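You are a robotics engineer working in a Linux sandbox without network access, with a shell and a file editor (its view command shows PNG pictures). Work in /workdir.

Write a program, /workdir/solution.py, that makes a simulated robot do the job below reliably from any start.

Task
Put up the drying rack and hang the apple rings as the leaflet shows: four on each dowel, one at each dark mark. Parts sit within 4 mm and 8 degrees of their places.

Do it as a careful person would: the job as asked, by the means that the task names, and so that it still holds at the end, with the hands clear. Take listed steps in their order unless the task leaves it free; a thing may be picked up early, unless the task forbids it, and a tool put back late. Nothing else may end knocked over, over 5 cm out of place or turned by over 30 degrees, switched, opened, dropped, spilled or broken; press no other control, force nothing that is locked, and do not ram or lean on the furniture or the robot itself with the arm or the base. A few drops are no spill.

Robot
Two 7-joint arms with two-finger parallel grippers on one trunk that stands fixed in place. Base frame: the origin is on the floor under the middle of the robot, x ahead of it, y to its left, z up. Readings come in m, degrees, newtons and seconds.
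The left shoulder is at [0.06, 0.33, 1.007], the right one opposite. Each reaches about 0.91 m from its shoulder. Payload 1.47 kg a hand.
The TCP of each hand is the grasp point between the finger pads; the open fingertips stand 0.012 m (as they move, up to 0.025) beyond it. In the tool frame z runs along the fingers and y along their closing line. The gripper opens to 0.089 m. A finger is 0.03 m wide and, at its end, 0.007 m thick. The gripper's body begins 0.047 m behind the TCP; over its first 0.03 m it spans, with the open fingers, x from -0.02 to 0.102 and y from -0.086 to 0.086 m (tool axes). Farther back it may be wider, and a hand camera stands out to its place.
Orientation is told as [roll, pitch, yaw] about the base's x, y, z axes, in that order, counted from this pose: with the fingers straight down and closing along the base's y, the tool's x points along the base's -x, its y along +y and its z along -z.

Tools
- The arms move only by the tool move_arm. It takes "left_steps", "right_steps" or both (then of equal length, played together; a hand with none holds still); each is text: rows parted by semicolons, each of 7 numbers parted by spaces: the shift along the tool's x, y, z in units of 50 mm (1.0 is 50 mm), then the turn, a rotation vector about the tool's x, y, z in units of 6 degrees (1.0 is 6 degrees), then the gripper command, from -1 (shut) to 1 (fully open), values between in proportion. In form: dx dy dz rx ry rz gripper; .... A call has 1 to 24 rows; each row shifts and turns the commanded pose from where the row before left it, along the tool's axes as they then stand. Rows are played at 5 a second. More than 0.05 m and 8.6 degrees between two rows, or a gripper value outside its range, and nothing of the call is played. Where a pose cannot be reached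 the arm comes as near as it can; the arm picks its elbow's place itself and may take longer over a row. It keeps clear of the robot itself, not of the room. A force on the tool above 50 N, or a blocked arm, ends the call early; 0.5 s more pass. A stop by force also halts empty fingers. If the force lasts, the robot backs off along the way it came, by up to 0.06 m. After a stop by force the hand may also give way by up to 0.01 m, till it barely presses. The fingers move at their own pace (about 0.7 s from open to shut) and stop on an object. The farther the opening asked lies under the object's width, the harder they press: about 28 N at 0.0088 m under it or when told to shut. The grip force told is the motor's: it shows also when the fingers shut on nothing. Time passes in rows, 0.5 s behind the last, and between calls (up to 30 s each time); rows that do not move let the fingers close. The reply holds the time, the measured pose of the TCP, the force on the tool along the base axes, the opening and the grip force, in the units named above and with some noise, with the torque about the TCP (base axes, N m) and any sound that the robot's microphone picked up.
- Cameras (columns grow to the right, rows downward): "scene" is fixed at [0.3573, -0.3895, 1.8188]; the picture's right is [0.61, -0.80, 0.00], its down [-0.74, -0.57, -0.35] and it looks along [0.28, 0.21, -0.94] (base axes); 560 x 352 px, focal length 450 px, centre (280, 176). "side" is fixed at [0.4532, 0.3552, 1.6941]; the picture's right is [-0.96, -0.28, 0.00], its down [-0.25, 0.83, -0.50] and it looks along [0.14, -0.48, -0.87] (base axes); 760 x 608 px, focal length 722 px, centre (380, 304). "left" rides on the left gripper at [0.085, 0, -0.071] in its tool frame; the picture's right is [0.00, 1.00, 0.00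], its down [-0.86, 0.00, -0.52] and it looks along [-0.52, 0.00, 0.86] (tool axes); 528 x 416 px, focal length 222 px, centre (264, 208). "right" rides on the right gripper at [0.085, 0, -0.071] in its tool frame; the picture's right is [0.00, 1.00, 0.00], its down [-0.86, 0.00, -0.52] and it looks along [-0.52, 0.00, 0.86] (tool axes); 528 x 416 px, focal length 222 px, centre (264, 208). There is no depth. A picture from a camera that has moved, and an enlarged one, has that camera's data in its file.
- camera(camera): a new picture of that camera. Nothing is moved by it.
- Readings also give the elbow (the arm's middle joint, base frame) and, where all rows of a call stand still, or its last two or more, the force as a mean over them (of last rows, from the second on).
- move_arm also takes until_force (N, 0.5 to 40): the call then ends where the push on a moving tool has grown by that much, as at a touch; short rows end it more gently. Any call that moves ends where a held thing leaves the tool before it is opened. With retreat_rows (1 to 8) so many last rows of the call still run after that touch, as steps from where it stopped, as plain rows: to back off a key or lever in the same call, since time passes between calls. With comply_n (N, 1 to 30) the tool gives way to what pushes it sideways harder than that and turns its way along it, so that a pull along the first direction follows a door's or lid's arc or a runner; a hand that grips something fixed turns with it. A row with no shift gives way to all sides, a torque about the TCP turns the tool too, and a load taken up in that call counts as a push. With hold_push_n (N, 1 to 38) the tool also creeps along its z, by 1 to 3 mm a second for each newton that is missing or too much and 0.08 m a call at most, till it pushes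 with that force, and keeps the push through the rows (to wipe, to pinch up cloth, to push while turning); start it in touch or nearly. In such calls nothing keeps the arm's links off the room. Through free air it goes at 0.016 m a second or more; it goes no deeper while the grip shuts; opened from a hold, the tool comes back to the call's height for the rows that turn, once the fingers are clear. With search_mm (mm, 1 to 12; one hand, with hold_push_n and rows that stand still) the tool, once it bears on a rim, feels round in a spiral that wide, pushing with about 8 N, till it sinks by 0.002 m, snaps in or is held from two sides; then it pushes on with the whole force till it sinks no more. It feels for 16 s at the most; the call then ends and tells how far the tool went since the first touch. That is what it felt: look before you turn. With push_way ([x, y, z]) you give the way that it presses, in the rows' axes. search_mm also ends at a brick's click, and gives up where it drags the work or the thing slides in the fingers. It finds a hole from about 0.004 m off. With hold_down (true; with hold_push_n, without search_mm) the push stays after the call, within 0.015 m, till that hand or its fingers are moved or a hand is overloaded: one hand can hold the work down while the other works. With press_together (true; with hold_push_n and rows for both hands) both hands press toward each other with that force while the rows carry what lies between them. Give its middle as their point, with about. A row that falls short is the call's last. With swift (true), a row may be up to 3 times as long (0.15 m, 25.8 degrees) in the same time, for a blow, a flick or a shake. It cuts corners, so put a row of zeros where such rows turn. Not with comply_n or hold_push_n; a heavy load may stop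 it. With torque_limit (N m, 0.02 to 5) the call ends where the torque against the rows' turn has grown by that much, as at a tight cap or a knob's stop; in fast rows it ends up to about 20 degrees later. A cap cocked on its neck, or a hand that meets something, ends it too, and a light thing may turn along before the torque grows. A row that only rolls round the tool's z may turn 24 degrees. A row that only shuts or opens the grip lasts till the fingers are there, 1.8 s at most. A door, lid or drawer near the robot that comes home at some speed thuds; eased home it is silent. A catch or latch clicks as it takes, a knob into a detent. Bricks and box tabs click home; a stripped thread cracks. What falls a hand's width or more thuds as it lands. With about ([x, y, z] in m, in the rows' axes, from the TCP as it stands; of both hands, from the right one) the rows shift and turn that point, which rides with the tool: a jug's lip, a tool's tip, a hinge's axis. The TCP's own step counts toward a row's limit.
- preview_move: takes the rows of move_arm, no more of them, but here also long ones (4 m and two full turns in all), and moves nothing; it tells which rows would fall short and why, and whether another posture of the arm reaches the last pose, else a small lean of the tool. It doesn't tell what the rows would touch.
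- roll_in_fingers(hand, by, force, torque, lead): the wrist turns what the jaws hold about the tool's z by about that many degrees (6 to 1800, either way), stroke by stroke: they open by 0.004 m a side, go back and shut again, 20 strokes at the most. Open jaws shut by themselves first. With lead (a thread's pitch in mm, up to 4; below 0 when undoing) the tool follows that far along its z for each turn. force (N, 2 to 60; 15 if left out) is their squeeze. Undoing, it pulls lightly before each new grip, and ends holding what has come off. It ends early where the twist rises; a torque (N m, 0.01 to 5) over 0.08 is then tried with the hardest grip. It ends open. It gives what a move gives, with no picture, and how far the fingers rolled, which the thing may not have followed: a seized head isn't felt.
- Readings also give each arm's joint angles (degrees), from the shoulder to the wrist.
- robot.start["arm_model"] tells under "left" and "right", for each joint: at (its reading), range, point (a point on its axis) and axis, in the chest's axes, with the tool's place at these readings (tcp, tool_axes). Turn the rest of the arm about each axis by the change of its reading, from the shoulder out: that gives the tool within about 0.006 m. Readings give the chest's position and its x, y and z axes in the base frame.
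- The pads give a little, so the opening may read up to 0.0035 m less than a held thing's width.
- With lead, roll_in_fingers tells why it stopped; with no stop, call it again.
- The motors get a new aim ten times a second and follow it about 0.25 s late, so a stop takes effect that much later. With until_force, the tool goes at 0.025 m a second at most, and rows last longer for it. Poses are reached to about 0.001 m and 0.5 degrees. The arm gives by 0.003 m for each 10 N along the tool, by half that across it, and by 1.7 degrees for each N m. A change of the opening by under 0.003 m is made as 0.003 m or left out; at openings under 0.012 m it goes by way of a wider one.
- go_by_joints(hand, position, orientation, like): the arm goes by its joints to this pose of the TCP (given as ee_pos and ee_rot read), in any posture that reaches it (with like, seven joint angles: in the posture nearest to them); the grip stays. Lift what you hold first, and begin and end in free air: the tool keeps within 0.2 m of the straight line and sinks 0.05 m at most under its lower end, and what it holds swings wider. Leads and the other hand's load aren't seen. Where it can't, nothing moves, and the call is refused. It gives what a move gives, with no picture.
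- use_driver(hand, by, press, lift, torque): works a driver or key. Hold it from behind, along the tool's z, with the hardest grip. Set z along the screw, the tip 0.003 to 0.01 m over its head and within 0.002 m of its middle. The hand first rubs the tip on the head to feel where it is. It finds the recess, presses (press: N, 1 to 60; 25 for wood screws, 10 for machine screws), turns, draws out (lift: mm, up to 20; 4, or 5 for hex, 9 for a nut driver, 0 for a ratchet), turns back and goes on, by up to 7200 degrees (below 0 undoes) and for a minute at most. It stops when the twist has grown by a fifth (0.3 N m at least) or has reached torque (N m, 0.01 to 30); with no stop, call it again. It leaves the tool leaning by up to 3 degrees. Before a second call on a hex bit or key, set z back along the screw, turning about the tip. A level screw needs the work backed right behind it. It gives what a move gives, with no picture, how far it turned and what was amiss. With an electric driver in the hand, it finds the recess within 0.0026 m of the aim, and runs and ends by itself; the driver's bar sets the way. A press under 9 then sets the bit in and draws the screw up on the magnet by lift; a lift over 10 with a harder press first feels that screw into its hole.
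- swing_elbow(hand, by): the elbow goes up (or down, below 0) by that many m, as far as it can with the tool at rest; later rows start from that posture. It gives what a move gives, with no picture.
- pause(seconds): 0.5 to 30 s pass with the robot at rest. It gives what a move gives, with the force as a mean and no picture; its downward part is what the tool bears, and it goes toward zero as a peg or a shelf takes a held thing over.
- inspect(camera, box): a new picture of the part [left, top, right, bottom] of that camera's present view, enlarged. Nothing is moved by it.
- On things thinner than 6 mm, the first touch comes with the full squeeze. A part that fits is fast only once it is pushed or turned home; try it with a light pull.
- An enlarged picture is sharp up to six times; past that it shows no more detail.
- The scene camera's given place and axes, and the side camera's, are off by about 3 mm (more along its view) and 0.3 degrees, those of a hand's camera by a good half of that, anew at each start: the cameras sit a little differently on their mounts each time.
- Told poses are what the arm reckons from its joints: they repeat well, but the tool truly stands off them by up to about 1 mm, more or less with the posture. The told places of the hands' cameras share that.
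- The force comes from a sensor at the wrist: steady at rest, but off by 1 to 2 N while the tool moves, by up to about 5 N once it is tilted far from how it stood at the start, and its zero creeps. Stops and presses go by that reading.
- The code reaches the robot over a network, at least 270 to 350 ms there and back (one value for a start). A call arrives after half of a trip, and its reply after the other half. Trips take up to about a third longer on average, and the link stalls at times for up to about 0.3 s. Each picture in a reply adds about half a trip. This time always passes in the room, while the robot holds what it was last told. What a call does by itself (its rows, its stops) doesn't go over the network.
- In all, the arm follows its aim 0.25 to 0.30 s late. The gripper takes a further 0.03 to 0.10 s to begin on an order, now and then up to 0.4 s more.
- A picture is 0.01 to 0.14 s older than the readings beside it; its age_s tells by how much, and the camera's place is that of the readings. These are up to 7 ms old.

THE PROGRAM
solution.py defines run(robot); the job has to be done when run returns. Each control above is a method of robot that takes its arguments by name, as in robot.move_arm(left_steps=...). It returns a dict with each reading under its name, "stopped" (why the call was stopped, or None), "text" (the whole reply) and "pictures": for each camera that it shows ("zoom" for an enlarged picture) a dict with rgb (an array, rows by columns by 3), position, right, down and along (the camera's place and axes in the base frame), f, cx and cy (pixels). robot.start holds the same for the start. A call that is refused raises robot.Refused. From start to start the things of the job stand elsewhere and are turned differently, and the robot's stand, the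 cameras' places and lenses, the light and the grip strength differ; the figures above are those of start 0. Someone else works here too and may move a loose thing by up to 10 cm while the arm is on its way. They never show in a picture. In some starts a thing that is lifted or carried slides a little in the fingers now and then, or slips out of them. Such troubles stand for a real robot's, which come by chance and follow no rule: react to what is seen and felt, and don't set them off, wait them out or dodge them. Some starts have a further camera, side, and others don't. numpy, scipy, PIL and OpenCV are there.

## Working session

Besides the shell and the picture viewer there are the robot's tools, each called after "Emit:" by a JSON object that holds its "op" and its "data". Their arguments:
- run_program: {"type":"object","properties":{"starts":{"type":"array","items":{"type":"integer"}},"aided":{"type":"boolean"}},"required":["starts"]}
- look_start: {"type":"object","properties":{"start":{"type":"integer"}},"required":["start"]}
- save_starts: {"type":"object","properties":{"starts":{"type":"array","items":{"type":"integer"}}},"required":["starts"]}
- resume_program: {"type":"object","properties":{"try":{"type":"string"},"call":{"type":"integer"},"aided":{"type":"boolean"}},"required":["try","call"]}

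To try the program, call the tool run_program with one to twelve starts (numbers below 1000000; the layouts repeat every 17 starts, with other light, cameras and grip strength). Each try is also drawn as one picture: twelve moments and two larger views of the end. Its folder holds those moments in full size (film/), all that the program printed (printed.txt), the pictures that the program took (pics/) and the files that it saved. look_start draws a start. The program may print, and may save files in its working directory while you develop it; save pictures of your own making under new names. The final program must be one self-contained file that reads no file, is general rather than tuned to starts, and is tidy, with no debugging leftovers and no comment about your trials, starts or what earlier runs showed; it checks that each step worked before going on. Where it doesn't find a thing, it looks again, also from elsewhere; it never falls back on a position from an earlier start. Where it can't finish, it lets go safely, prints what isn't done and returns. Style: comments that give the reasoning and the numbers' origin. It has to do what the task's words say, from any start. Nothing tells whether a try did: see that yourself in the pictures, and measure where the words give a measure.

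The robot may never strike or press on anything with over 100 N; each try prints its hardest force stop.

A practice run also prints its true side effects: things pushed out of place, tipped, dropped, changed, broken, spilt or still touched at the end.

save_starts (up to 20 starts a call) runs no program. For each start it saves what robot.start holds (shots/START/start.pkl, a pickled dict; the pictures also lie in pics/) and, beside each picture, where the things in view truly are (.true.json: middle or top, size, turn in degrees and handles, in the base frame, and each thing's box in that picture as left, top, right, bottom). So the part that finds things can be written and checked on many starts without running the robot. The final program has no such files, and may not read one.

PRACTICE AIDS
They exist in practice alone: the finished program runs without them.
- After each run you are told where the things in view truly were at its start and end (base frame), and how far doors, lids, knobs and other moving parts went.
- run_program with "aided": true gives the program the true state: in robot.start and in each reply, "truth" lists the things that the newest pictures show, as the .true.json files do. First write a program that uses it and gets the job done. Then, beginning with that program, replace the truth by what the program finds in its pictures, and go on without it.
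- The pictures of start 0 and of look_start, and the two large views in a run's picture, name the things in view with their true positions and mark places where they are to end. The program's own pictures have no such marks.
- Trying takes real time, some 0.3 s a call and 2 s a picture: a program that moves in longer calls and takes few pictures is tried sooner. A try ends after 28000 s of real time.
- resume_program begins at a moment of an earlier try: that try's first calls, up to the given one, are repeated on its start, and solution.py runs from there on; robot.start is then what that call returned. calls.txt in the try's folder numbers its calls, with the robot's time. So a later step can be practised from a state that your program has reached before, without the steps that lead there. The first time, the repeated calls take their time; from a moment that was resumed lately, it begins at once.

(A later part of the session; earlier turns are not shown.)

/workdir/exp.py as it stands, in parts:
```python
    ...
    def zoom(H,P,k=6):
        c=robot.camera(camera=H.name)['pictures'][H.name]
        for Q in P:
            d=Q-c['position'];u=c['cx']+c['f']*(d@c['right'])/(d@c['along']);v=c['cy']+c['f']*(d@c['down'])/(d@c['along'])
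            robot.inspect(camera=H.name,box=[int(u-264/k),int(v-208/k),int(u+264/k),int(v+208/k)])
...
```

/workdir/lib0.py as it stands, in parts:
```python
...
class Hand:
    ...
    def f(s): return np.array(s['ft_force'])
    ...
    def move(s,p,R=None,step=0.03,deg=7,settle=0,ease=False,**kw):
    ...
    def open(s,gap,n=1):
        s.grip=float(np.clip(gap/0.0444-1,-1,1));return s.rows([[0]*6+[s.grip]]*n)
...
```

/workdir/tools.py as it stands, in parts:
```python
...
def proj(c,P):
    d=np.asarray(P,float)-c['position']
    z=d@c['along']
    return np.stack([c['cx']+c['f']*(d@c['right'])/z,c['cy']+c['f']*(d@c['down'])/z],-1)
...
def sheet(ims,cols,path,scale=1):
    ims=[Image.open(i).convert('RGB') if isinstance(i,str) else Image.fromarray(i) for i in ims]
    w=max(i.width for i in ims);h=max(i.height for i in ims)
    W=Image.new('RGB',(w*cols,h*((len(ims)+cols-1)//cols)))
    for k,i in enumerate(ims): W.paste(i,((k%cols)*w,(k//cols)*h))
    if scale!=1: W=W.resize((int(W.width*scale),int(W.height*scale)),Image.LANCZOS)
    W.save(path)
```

View /workdir/pics/a.png

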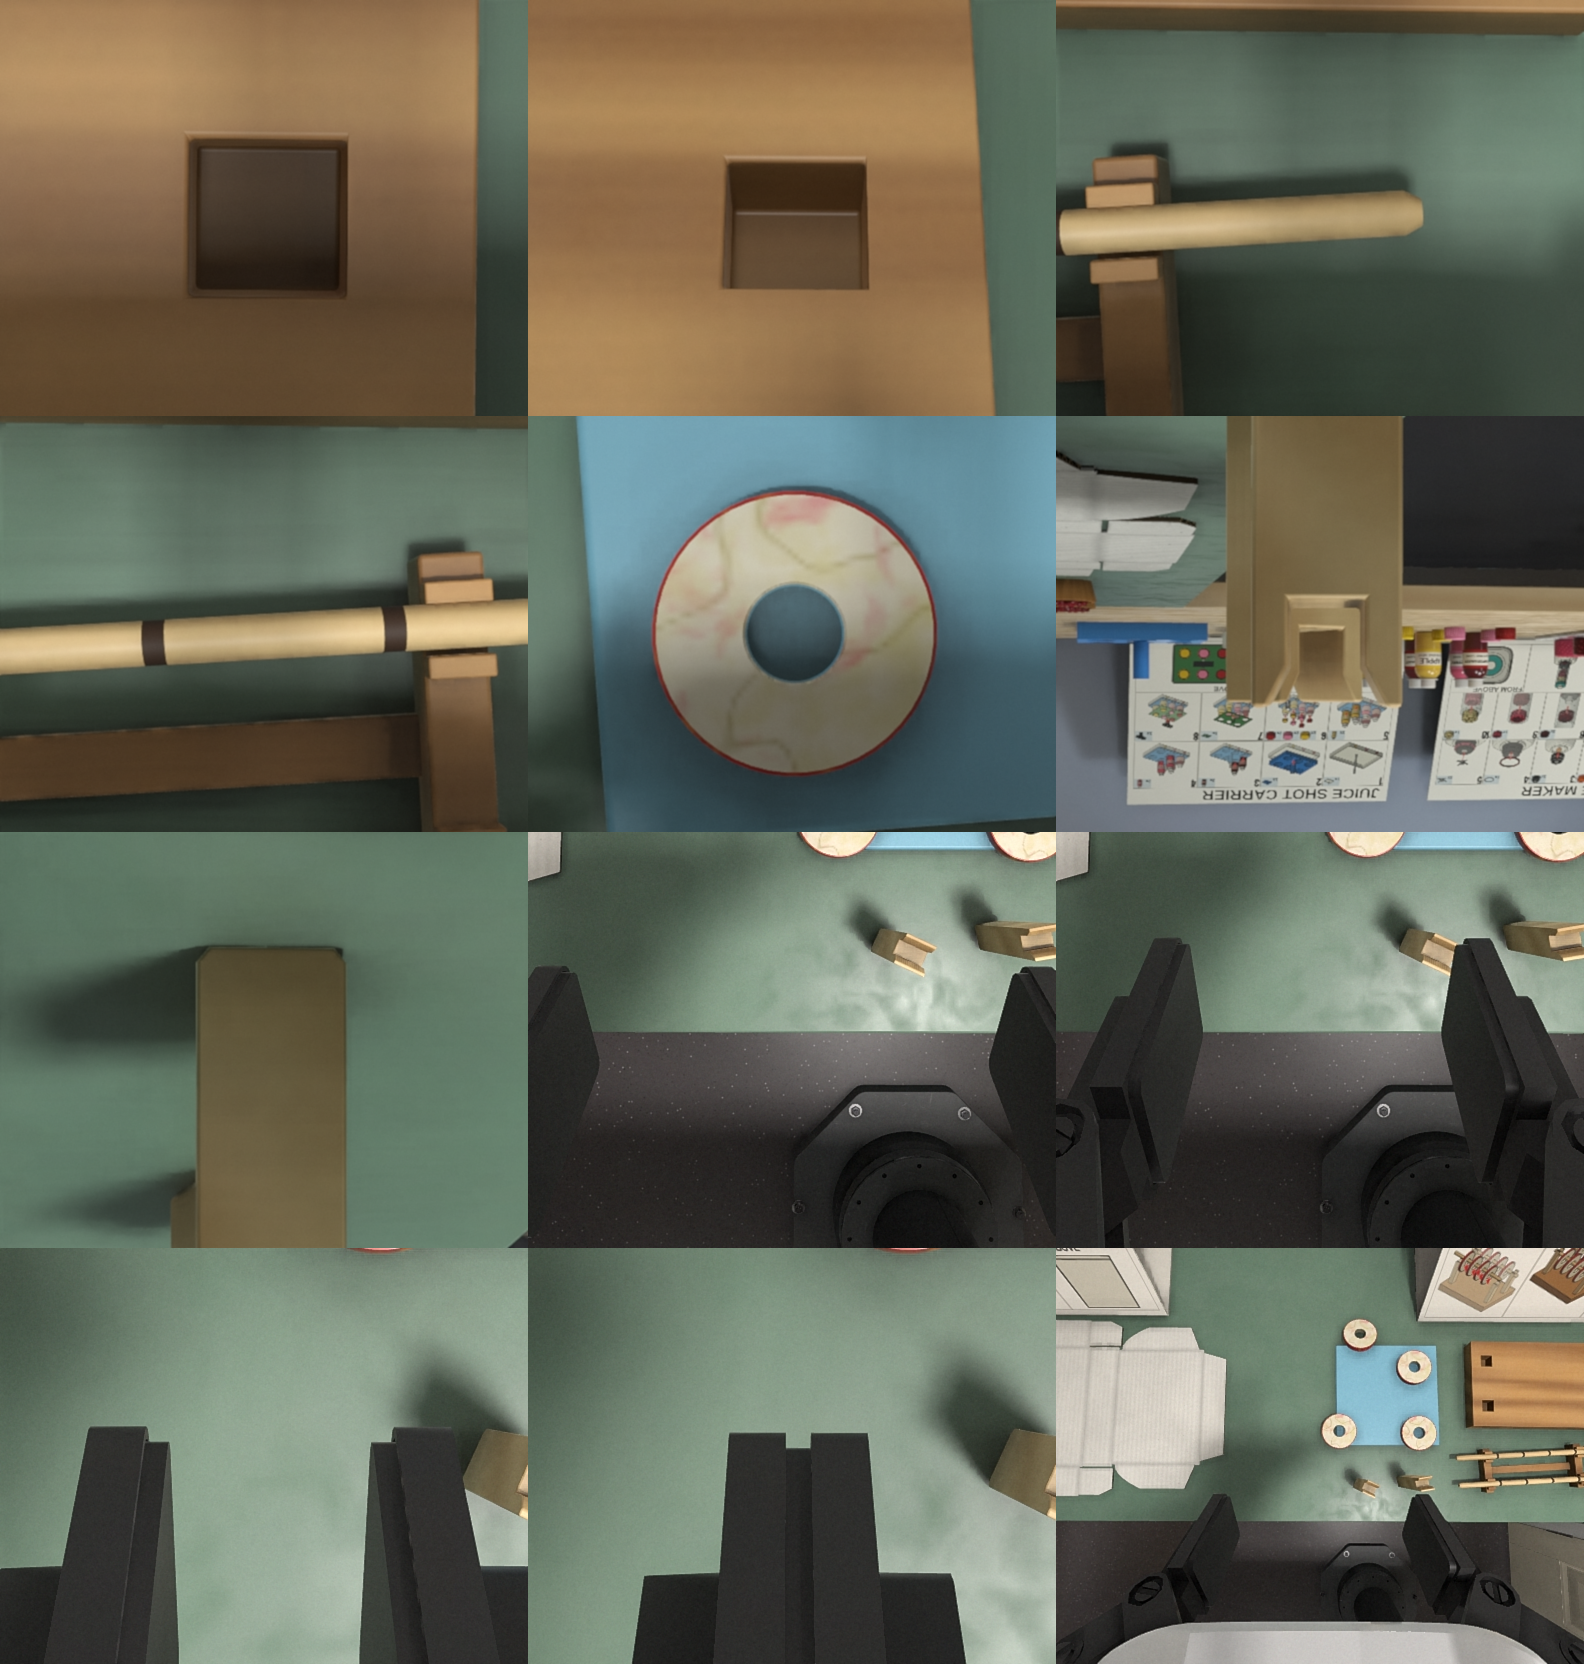

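```bash
cd /workdir
mkdir -p src; cat > src/a_base.py <<'E'
"""Put up the apple-ring drying rack: four posts, then the far and the near dowel with four rings each.

The rings cannot pass the posts, so a dowel is threaded in the air, as the leaflet draws it: one
hand holds it by an end, the other slides the rings to the marks, and it is then laid in the forks.
Everything is found with the hand cameras, by fitting the parts' known outlines to the pictures.
Lengths are in m, angles in degrees, places in the base frame unless said otherwise.
"""
import itertools

import cv2
import numpy as np
from scipy.spatial.transform import Rotation

X, Y, Z = np.eye(3)

# Sizes of the kit, measured in enlarged pictures of the hand cameras.
TABLE = 0.75
MAT_THICK = 0.006
BASE_HALF = np.array([0.072, 0.130, 0.010])
SOCKET_X, SOCKET_Y, SOCKET_HALF, SOCKET_DEEP = 0.038, 0.105, 0.0095, 0.015
POST_HALF = np.array([0.009, 0.009, 0.0435])
SLOT_HALF, SLOT_MOUTH, SLOT_DEEP = 0.0047, 0.0067, 0.011
DOWEL_HALF, DOWEL_R, DOWEL_TAPER = 0.128, 0.004, 0.003
MARKS, MARK_HALF = (-0.063, -0.021, 0.021, 0.063), 0.002
RING_R, FLESH_R, HOLE_R, RING_HALF = 0.029, 0.0284, 0.010, 0.0045


class Trouble(Exception):
    """A step did not work; the job looks around and takes it up again."""


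# ---------------------------------------------------------------- poses

def norm(v):
    return np.linalg.norm(v, axis=-1)


def unit(v):
    v = np.asarray(v, float)
    return v / norm(v)[..., None]


def turn(axis, degrees):
    """Rotation matrix about a unit axis."""
    x, y, z = axis
    K = np.array([[0, -z, y], [z, 0, -x], [-y, x, 0]])
    a = np.radians(degrees)
    return np.eye(3) + np.sin(a) * K + (1 - np.cos(a)) * K @ K


def turn_of(R):
    """Rotation vector of a matrix, in degrees."""
    return np.degrees(Rotation.from_matrix(R).as_rotvec())


def turn_by(vector):
    return Rotation.from_rotvec(np.radians(vector)).as_matrix()


def frame(z, x):
    """Axes with the given z, and x as near to the given one as can be."""
    z = unit(z)
    x = unit(x - z * (x @ z))
    return np.column_stack([x, np.cross(z, x), z])


def heading_of(v):
    return np.degrees(np.arctan2(v[1], v[0]))


def angle_between(a, b):
    return np.degrees(np.arccos(np.clip(unit(a) @ unit(b), -1, 1)))


def leaning(heading, tilt):
    """Tool axes with the fingers tilted from straight down toward a heading, the camera on top."""
    return turn(Z, heading) @ turn(Y, -tilt) @ np.diag([1.0, -1.0, -1.0])


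class Pose:
    """A place p and axes R (as columns)."""

    def __init__(self, p, R=np.eye(3)):
        self.p, self.R = np.array(p, float), R

    def __mul__(self, other):
        return Pose(self.at(other.p), self.R @ other.R)

    def at(self, local):
        return self.p + np.asarray(local) @ self.R.T

    def local(self, points):
        return (points - self.p) @ self.R

    def inverse(self):
        return Pose(-self.p @ self.R, self.R.T)

    def shifted(self, by):
        return Pose(self.p + by, self.R)

    def turned(self, R, about):
        return Pose(about + R @ (self.p - about), R @ self.R)

    def toward(self, other, share):
        return Pose(self.p + share * (other.p - self.p), self.R @ turn_by(share * turn_of(self.R.T @ other.R)))

    def gap_to(self, other):
        """Distance and angle to another pose."""
        return norm(other.p - self.p), norm(turn_of(self.R.T @ other.R))


def placing(local, R, place):
    """The pose with axes R whose point `local` lies at `place`."""
    return Pose(place - R @ np.asarray(local), R)


E
cat > src/b_parts.py <<'E'
# ---------------------------------------------------------------- shapes

class Block:
    """A box, or a disc about its z, for clearances and for what hides what."""

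    def __init__(self, pose, half, disc=False):
        self.pose, self.half, self.disc = pose, np.array(half, float), disc

    def moved(self, pose):
        return Block(pose * self.pose, self.half, self.disc)

    def distance(self, points):
        q = np.abs(self.pose.local(points))
        if self.disc:
            q = np.stack([norm(q[..., :2]), q[..., 2]], -1) - self.half[1:]
        else:
            q = q - self.half
        return norm(np.maximum(q, 0)) + np.minimum(q.max(-1), 0)

    def hides(self, eye, points, margin):
        start = self.pose.local(eye)
        way = self.pose.local(points) - start
        way[np.abs(way) < 1e-9] = 1e-9
        a, b = (-self.half - margin - start) / way, (self.half + margin - start) / way
        enter, leave = np.minimum(a, b).max(1), np.maximum(a, b).min(1)
        hit = (enter < leave) & (enter < 1) & (leave > 0)
        if self.disc:
            ends = [start[:2] + t[:, None] * way[:, :2] for t in (enter, (enter + leave) / 2, leave)]
            hit &= norm(np.array(ends)).min(0) < self.half[0] + margin
        return hit

    def skin(self, spacing):
        """Points spread over the surface."""
        if self.disc:
            rim = circle(self.half[0], 0, 32)[0]
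            return self.pose.at(np.vstack([rim + self.half[2] * Z, rim - self.half[2] * Z]))
        ticks = [np.linspace(-1, 1, int(np.ceil(2 * h / spacing)) + 1) for h in self.half]
        grid = np.stack(np.meshgrid(*ticks), -1).reshape(-1, 3)
        return self.pose.at(grid[np.abs(grid).max(1) == 1] * self.half)


def span(x, y, z):
    """The block between the given bounds."""
    bounds = np.array([x, y, z], float)
    return Block(Pose(bounds.mean(1)), np.abs(bounds[:, 1] - bounds[:, 0]) / 2)


def line(a, b, spacing):
    """Points along a straight edge, clear of its corners, with its direction at each."""
    a, b = np.array(a, float), np.array(b, float)
    count = max(1, int(round(norm(b - a) / spacing)))
    return a + np.outer((np.arange(count) + 0.5) / count, b - a), np.tile(unit(b - a), (count, 1))


def circle(radius, z, count):
    a = 2 * np.pi * np.arange(count) / count
    out = np.column_stack([np.cos(a), np.sin(a), 0 * a])
    return radius * out + z * Z, np.cross(Z, out)


def joined(edges):
    return np.vstack([e[0] for e in edges]), np.vstack([e[1] for e in edges])


def only(edge, keep):
    return edge[0][keep], edge[1][keep]


class Part:
    """A thing of the kit. `edges(eye)` gives the edges seen from there, all in its own frame."""
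    disc = False

    def __init__(self, pose):
        self.pose = pose
        self.fitted = False       # has its place in the rack

    def block(self):
        return Block(self.pose, self.half, self.disc)


class Base(Part):
    """x points away from the robot, y to the left along the dowels."""
    half = BASE_HALF

    def edges(self, eye):
        def square(centre, hx, hy, spacing):
            corners = [centre + [sx * hx, sy * hy, 0] for sx, sy in ((1, 1), (-1, 1), (-1, -1), (1, -1))]
            return [line(corners[i - 1], corners[i], spacing) for i in range(4)]
        hx, hy, hz = self.half
        found = square(hz * Z, hx, hy, 0.005)
        for sx, sy in itertools.product((-1, 1), repeat=2):
            found += square(np.array([sx * SOCKET_X, sy * SOCKET_Y, hz]), SOCKET_HALF, SOCKET_HALF, 0.003)
        for edge, out, reach in zip(square(-hz * Z, hx, hy, 0.01), (X, Y, -X, -Y), (hx, hy, hx, hy)):
            if eye @ out > reach:
                found.append(edge)
        return joined(found)

    def seat(self, row, side):
        """Where a post belongs; row is 1 for far and -1 for near, side is 1 for left."""
        return self.pose * Pose([row * SOCKET_X, side * SOCKET_Y, self.half[2] - SOCKET_DEEP + POST_HALF[2]])

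    def bed(self, row):
        """Where a dowel belongs."""
        height = self.half[2] - SOCKET_DEEP + 2 * POST_HALF[2] - SLOT_DEEP + DOWEL_R
        return self.pose * Pose([row * SOCKET_X, 0, height])


class Post(Part):
    """z points to the fork, y along its slot."""
    half = POST_HALF

    def edges(self, eye):
        h, _, top = self.half
        floor, foot = top - SLOT_DEEP, -top + 0.0015      # the foot is chamfered by 1.5 mm
        facing = {(axis, s): s * eye[axis] > h for axis in (0, 1) for s in (-1, 1)}
        found = []
        for sx, sy in itertools.product((-1, 1), repeat=2):
            if facing[0, sx] or facing[1, sy]:
                found.append(line([sx * h, sy * h, foot], [sx * h, sy * h, top], 0.004))
            if eye[2] > top:
                found.append(line([sx * h, sy * h, top], [sx * SLOT_MOUTH, sy * h, top], 0.002))
            if facing[1, sy] or eye[2] > top:
                found.append(line([sx * SLOT_HALF, sy * h, floor], [sx * SLOT_HALF, sy * h, top - 0.004], 0.003))
        for s in (-1, 1):
            if eye[2] > top or facing[0, s]:
                found.append(line([s * h, -h, top], [s * h, h, top], 0.002))
            if eye[2] > top:
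                found.append(line([s * SLOT_MOUTH, -h, top], [s * SLOT_MOUTH, h, top], 0.002))
            if facing[1, s] or eye[2] > top:
                found.append(line([-SLOT_HALF, s * h, floor], [SLOT_HALF, s * h, floor], 0.002))
            if facing[0, s]:
                found.append(line([s * h, -h, foot], [s * h, h, foot], 0.002))
            if facing[1, s]:
                found.append(line([-h, s * h, foot], [h, s * h, foot], 0.002))
        found = joined(found)
        solid = [span((-h, h), (-h, h), (foot, floor))]
        solid += [span((s * SLOT_MOUTH, s * h), (-h, h), (floor, top)) for s in (-1, 1)]
        return only(found, ~np.any([b.hides(eye, found[0], -0.0002) for b in solid], 0))


class Dowel(Part):
    """y runs along it."""
    half = np.array([DOWEL_R, DOWEL_HALF, DOWEL_R])

    def edges(self, eye):
        front = unit(eye * [1, 0, 1])
        across = np.cross(Y, front)
        end = DOWEL_HALF - DOWEL_TAPER
        found = [line(s * DOWEL_R * across - end * Y, s * DOWEL_R * across + end * Y, 0.004) for s in (-1, 1)]
        for y, a in itertools.product(np.add.outer(MARKS, (-MARK_HALF, MARK_HALF)).ravel(), (-0.7, -0.25, 0.25, 0.7)):
            out = np.cos(a) * front + np.sin(a) * across
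            found.append(([y * Y + DOWEL_R * out], [np.cross(Y, out)]))
        for s, a in itertools.product((-1, 1), (-0.5, -0.17, 0.17, 0.5)):
            # The outline of an end is its near rim, or its far rim where the end face is seen.
            out = (-1 if s * eye[1] > DOWEL_HALF else 1) * np.cos(a) * front + np.sin(a) * across
            found.append(([s * DOWEL_HALF * Y + 0.0025 * out], [np.cross(Y, out)]))
        return joined(found)


class Ring(Part):
    """z is its axis."""
    half = np.array([RING_R, RING_R, RING_HALF])
    disc = True

    def edges(self, eye):
        near = RING_HALF * np.sign(eye[2])
        found = []
        for z in (near, -near):
            rim = circle(RING_R, z, 60)
            peel_seen = np.sum(unit(eye - rim[0]) * unit(rim[0] * [1, 1, 0]), 1) > 0.1
            if z == near and abs(eye[2]) > 0.1 * norm(eye):
                found += [only(rim, ~peel_seen), circle(FLESH_R, z, 60), circle(HOLE_R, z, 30)]
            else:
                found.append(only(rim, peel_seen))
        return joined(found)


def fingertip(gap):
    """How far the tips stand beyond the TCP: 12 mm when open, and they swing on 55 mm links."""
    return np.sqrt(0.055 ** 2 - (gap / 2 - 0.0089) ** 2) - 0.030


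def hand_blocks(gap):
    """The gripper in tool axes, from the stated sizes and from pictures of it."""
    tip, g = fingertip(gap), gap / 2
    blocks = []
    for s in (-1, 1):
        blocks += [span((-0.015, 0.015), (s * g, s * (g + 0.007)), (tip - 0.039, tip)),
                   span((-0.008, 0.008), (s * g, s * (g + 0.012)), (tip - 0.055, tip - 0.005)),
                   span((-0.014, 0.014), (s * g, s * (g + 0.024)), (tip - 0.060, tip - 0.036)),
                   span((-0.014, 0.014), (0, s * (0.052 + 0.38 * gap)), (-0.075, -0.038))]
    return blocks + [span((-0.025, 0.025), (-0.05, 0.05), (-0.11, -0.047)),      # body
                     span((-0.04, 0.04), (-0.05, 0.05), (-0.25, -0.11)),         # wrist
                     span((-0.058, 0), (-0.019, 0.019), (-0.125, -0.082)),       # connector
                     span((0.074, 0.112), (-0.015, 0.015), (-0.1, -0.062)),      # camera
                     span((0.03, 0.1), (-0.008, 0.008), (-0.16, -0.09))]         # its rod


E
cat > src/c_fit.py <<'E'
# ---------------------------------------------------------------- pictures and outline fits

class Picture:
    """A picture with its camera, and the blocks that were in the way when it was taken."""

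    def __init__(self, raw, eye_error=np.zeros(3), hands=()):
        self.rgb = cv2.GaussianBlur(raw['rgb'].astype(np.float32), (0, 0), 0.8)
        self.axes = np.array([raw['right'], raw['down'], raw['along']], float)
        self.eye = np.array(raw['position'], float) + eye_error
        self.f = raw['f']
        self.centre = np.array([raw['cx'], raw['cy']]) - 0.5
        self.size = np.array(self.rgb.shape[1::-1])
        self.hands = list(hands)
        self.slopes = [cv2.Sobel(self.rgb, cv2.CV_32F, *d, scale=1 / 8) for d in ((1, 0), (0, 1))]

    def depth(self, points):
        return (points - self.eye) @ self.axes[2]

    def pixel(self, points):
        d = (points - self.eye) @ self.axes.T
        return self.centre + self.f * d[..., :2] / np.maximum(d[..., 2:], 1e-4)

    def shows(self, points, border=2):
        uv = self.pixel(points)
        return np.all((uv > border) & (uv < self.size - 1 - border), -1)

    def sample(self, image, uv):
        uv = uv.astype(np.float32)
        return cv2.remap(image, uv[..., 0], uv[..., 1], cv2.INTER_LINEAR, borderMode=cv2.BORDER_REPLICATE)

    def outline(self, part, pose, others):
        """The part's visible edge points, and the normals of those edges in the picture."""
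        points, ways = part.edges(pose.local(self.eye))
        points, ways = pose.at(points), ways @ pose.R.T
        along = self.pixel(points + 1e-4 * ways) - self.pixel(points)
        # An edge that points at the camera is too short in the picture to be told from a corner.
        keep = self.shows(points) & (norm(along) > 0.15e-4 * self.f / np.maximum(self.depth(points), 1e-4))
        for block in [*self.hands, *others]:
            keep &= ~block.hides(self.eye, points, 0.0005)
        return points[keep], unit(along[keep] @ [[0, 1], [-1, 0]])

    def edges_across(self, uv, normals, reach):
        """Offsets (pixels) and strengths (0 to 1) of the picture's edges along each normal."""
        steps = np.arange(-reach - 1, reach + 2)
        where = uv[:, None] + steps[:, None] * normals[:, None]
        gx, gy = (self.sample(s, where) for s in self.slopes)
        nx, ny = normals.T[:, :, None, None]
        # Contrast relative to the brightness, so that a part in the hand's shadow counts the same.
        level = norm(self.sample(self.rgb, where)).mean(1, keepdims=True) + 50
        across = norm(gx * nx + gy * ny) / level
        lengthwise = norm(gy * nx - gx * ny) / level
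        a, b, c = across[:, :-2], across[:, 1:-1], across[:, 2:]
        offsets = steps[1:-1] + np.clip(0.5 * (a - c) / np.minimum(a - 2 * b + c, -1e-9), -0.5, 0.5)
        clean = np.maximum(b - lengthwise[:, 1:-1], 0) ** 2
        return offsets, np.where((b > a) & (b >= c), clean / (clean + 0.025 ** 2), 0)


def fit(part, pictures, play, reach, others=(), start=None):
    """Move a part until its outline lies on the pictures' edges.

    `play` is how far it may be from its present pose: three lengths and three angles in its own
    axes, 0 where it cannot move. Edges are sought within `reach`. Each outline point is drawn to
    the edges near it, and "near" shrinks step by step, so clutter and shadows drop out.
    Returns the pose, the share of the outline that found an edge, and the number of points seen.
    """
    play = np.r_[play[:3], np.radians(play[3:])]
    pose = start or part.pose
    support = count = 0
    for radius in (reach, reach / 2, reach / 4):
        rows = []
        for picture in pictures:
            points, normals = picture.outline(part, pose, others)
            if not len(points):
                continue
            uv, scale = picture.pixel(points), picture.depth(points) / picture.f
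            # How far each point moves along its normal, in m, as the part shifts and turns.
            ray = (uv - picture.centre) / picture.f
            pull = np.column_stack([normals, -np.sum(normals * ray, 1)]) @ picture.axes @ pose.R
            slope = np.hstack([pull, np.cross(pose.local(points), pull)])
            window = int(np.clip(1.5 * radius / scale.min(), 3, 40))
            offsets, strengths = picture.edges_across(uv, normals, window)
            rows.append((slope * play, offsets * scale[:, None], strengths, scale[:, None]))
        count = sum(len(r[0]) for r in rows)
        if count < 8:
            return pose, 0, count
        drift = part.pose.inverse() * pose
        drift = np.r_[drift.p, np.radians(turn_of(drift.R))] / np.maximum(play, 1e-9) * (play > 0)
        step = np.zeros(6)
        for blur in radius * 0.7 ** np.arange(1, 7):
            A, b, support = np.eye(6), -drift, 0
            for slope, offsets, strengths, scale in rows:
                miss = offsets - (slope @ step)[:, None]
                near = strengths * np.exp(-0.5 * (miss / np.maximum(blur, 0.8 * scale)) ** 2)
                # Neighbouring points share their errors: all of them together count as about 30
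                # readings that are each good to 0.3 mm or half a pixel.
                weight = near / (near.sum(1, keepdims=True) + 0.15) * min(1, 30 / count)
                weight /= 0.0003 ** 2 + (0.5 * scale) ** 2
                A = A + (slope.T * weight.sum(1)) @ slope
                b = b + slope.T @ (weight * offsets).sum(1)
                support += (strengths * (np.abs(miss) < np.maximum(0.0005, scale))).max(1).sum() / count
            step = np.linalg.solve(A, b)
        step *= play
        pose = pose * Pose(step[:3], turn_by(np.degrees(step[3:])))
    return pose, support, count


E
cat > dev.py <<'E'
import json,glob,pickle,sys,time
from PIL import Image
exec(''.join(open(f).read() for f in sorted(glob.glob('/workdir/src/[a-e]_*.py'))))
from tools import sheet
def raw(p):
    d=json.load(open(p.replace('.png','.json')));d['rgb']=np.array(Image.open(p).convert('RGB'));return d
def toolpose(d):
    s,c=np.array([.52,.86])/np.hypot(.52,.86);al,dn=np.array(d['along']),np.array(d['down'])
    R=frame(c*al-s*dn,-s*al-c*dn);return Pose(np.array(d['position'])-R@[.085,0,-.071],R)
def draw(pic,items,others=(),k=1):
    im=np.clip(pic.rgb,0,255).astype(np.uint8)
    if k!=1: im=cv2.resize(im,None,fx=k,fy=k,interpolation=cv2.INTER_CUBIC)
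    for part,pose,col in items:
        P,N=pic.outline(part,pose,others)
        for u in (pic.pixel(P)+.5)*k-.5: cv2.circle(im,tuple(int(v) for v in u*16),16,col,-1,cv2.LINE_AA,4)
    return im
np.set_printoptions(precision=2,suppress=True,linewidth=160)
E
cat > t1.py <<'E'
from dev import *
D='runs/012_start0/pics/'
print(json.load(open(D+'006_zoom.json')))
ims=[]
def test(f,part,play,reach=0.004):
    pic=Picture(raw(f));t=time.time();pose,s,n=fit(part,[pic],play,reach)
    print(f[-12:],type(part).__name__,(pose.p-part.pose.p)*1000,turn_of(pose.R@part.pose.R.T),round(s,2),n,round(time.time()-t,3))
    ims.append(draw(pic,[(part,pose,(255,0,255))]))
B=Base(Pose([.724,-.151,.76],turn(Z,-1)))
test(D+'006_zoom.png',B,[.003,.003,.003,0,0,2]);test(D+'010_zoom.png',B,[.003,.003,.003,0,0,2]);test(D+'005_right.png',B,[.003,.003,.003,0,0,2])
d=Dowel(Pose([.608,-.119,.768],turn(Z,3)))
test(D+'013_zoom.png',d,[.003,.003,0,0,0,2]);test(D+'017_zoom.png',d,[.003,.003,0,0,0,2]);test(D+'016_right.png',d,[.003,.003,.003,2,0,2])
r=Ring(Pose([.644,-.404,.7605]))
test(D+'023_zoom.png',r,[.003,.003,.003,8,8,0]);test(D+'022_right.png',r,[.003,.003,.003,8,8,0])
p=Post(Pose([.563,.091,.7935],turn(Z,10)))
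test(D+'030_zoom.png',p,[.003,.003,.003,0,0,3]);test(D+'031_zoom.png',p,[.003,.003,.003,0,0,3])
fs=sorted(glob.glob('runs/011_start0/pics/*zoom.png'))
test(fs[0],p,[.003,.003,0,0,0,3]);test(fs[0],Post(Pose([.556,.164,.7935],turn(Z,-25))),[.003,.003,0,0,0,3])
sheet(ims,3,'pics/a.png')
E
python t1.py
```

```text
{'position': [0.6835, -0.2559, 0.9285], 'right': [-0.0009, -1.0, 0.0033], 'down': [-1.0, 0.0009, 0.0031], 'along': [-0.0031, -0.0033, -1.0], 'f': 1320.1, 'cx': 275.9, 'cy': 219.9, 'age_s': 0.085}
006_zoom.png Base [-1.95  0.29  1.27] [0.  0.  0.5] 0.91 34 0.006
010_zoom.png Base [-2.66  0.27 -0.14] [0.   0.   0.32] 0.93 36 0.005
05_right.png Base [-1.59  0.1   0.75] [0.   0.   0.35] 0.92 161 0.006
013_zoom.png Dowel [-1.74  0.28  0.  ] [0.   0.   0.33] 0.96 38 0.007
017_zoom.png Dowel [-1.8   0.23  0.  ] [0.   0.   0.36] 0.96 64 0.008
16_right.png Dowel [-1.84  0.26  0.79] [0.05 0.   0.35] 0.89 164 0.007
023_zoom.png Ring [-1.6  -0.61 -1.38] [-1.49  1.41 -0.02] 0.94 150 0.006
22_right.png Ring [-1.67 -0.52 -2.61] [0.64 3.43 0.01] 0.96 150 0.004
030_zoom.png Post [-0.73 -0.64 -1.93] [ 0.    0.   -0.85] 0.65 38 0.005
031_zoom.png Post [-0.71 -0.87 -2.  ] [ 0.    0.   -0.71] 0.89 27 0.005
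006_zoom.png Post [-1.36  0.35  0.  ] [ 0.    0.   -1.52] 0.76 113 0.006
006_zoom.png Post [-1.17 -0.85  0.  ] [0.   0.   0.31] 0.74 109 0.005
```

View /workdir/pics/a.png

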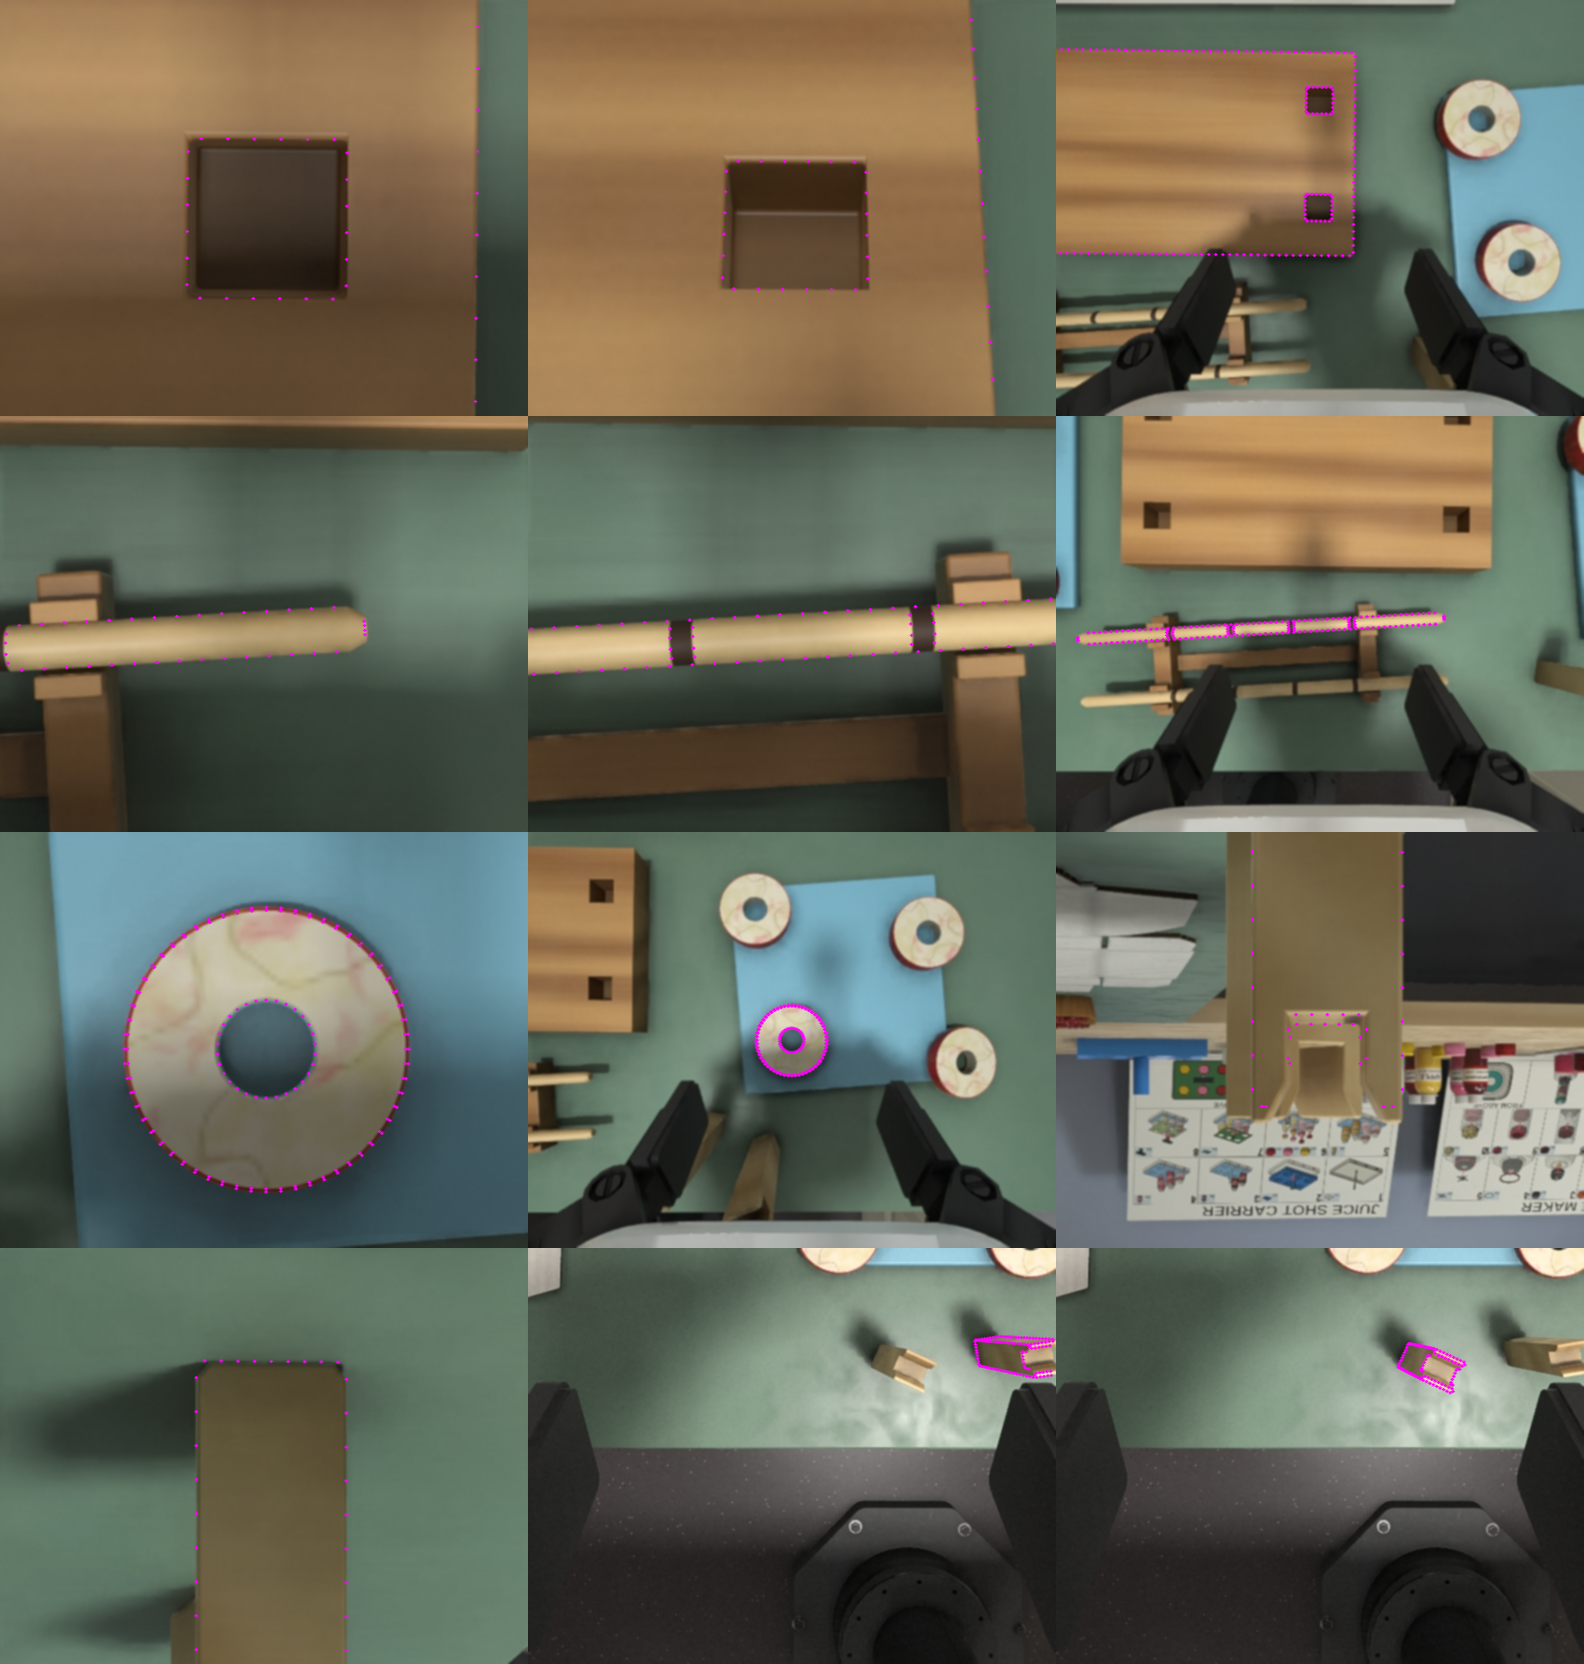

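```bash
cd /workdir; cat > t2.py <<'E'
from dev import *
class Fingers(Part):
    def __init__(s,pose,gap): s.pose,s.gap=pose,gap
    def edges(s,eye):
        tip,g=fingertip(s.gap),s.gap/2;f=[]
        for k in (-1,1):
            f+=[line([.015,k*(g+.007),tip-.003],[.015,k*(g+.007),tip-.013],.001),line([.0141,k*(g+.002),tip-.0009],[.0141,k*(g+.0065),tip-.0009],.0005)]
        return joined(f)
ims=[]
for st in (0,10,11,12):
    fs=sorted(glob.glob('runs/011_start%d/pics/*zoom.png'%st))
    for h in (0,1):
        out=[]
        for f,g in zip(fs[4*h:4*h+4],(.0888,.058,.018,0)):
            d=raw(f);T=toolpose(d);F=Fingers(T,g);pic=Picture(d)
            pose,s,n=fit(F,[pic],[.002,.002,.002,0,0,0],.004)
            out.append((pic.axes@(pose.p-T.p)*1000,round(s,2)))
            if st==10: ims.append(draw(pic,[(F,pose,(255,0,255))]))
        print(st,h,*[f'{a} {b}' for a,b in out])
sheet(ims,4,'pics/a.png',.8)
E
python t2.py
```

```text
0 0 [ 0.    0.08 -0.01] 0.95 [0.53 0.13 0.69] 0.97 [0.58 0.11 0.58] 0.87 [0.52 0.22 0.75] 0.49
0 1 [ 0.    1.27 -0.23] 0.82 [ 0.21  0.73 -2.83] 0.98 [ 0.23  0.68 -2.61] 0.94 [0.46 1.47 3.24] 0.77
10 0 [-0.   -0.32  0.05] 0.97 [-0.22 -0.43 -0.27] 0.94 [-0.24 -0.46 -0.15] 0.99 [-0.2  -0.2   1.34] 0.5
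10 1 [-0.    0.5  -0.09] 0.52 [0.29 0.93 5.82] 0.62 [ 2.72 -0.   -1.97] 0.95 [2.82 0.49 1.67] 0.93
11 0 [-0.    1.16 -0.21] 0.99 [ 0.15  0.99 -1.15] 0.97 [ 0.16  0.94 -1.01] 0.99 [0.29 1.31 1.3 ] 0.78
11 1 [ 0.    1.26 -0.23] 0.97 [-0.23  1.   -1.12] 0.99 [-0.2   0.95 -1.08] 0.99 [-0.2   1.27  0.78] 0.61
12 0 [-0.   -0.2   0.03] 0.89 [-0.38 -0.29 -0.37] 0.95 [-0.39 -0.4  -0.16] 0.99 [-0.47 -0.21  0.62] 0.51
12 1 [-0.    0.99 -0.18] 0.83 [-1.11  0.63 -2.05] 0.97 [-1.1   0.58 -1.89] 0.95 [-0.1   0.66 -2.36] 0.72
```

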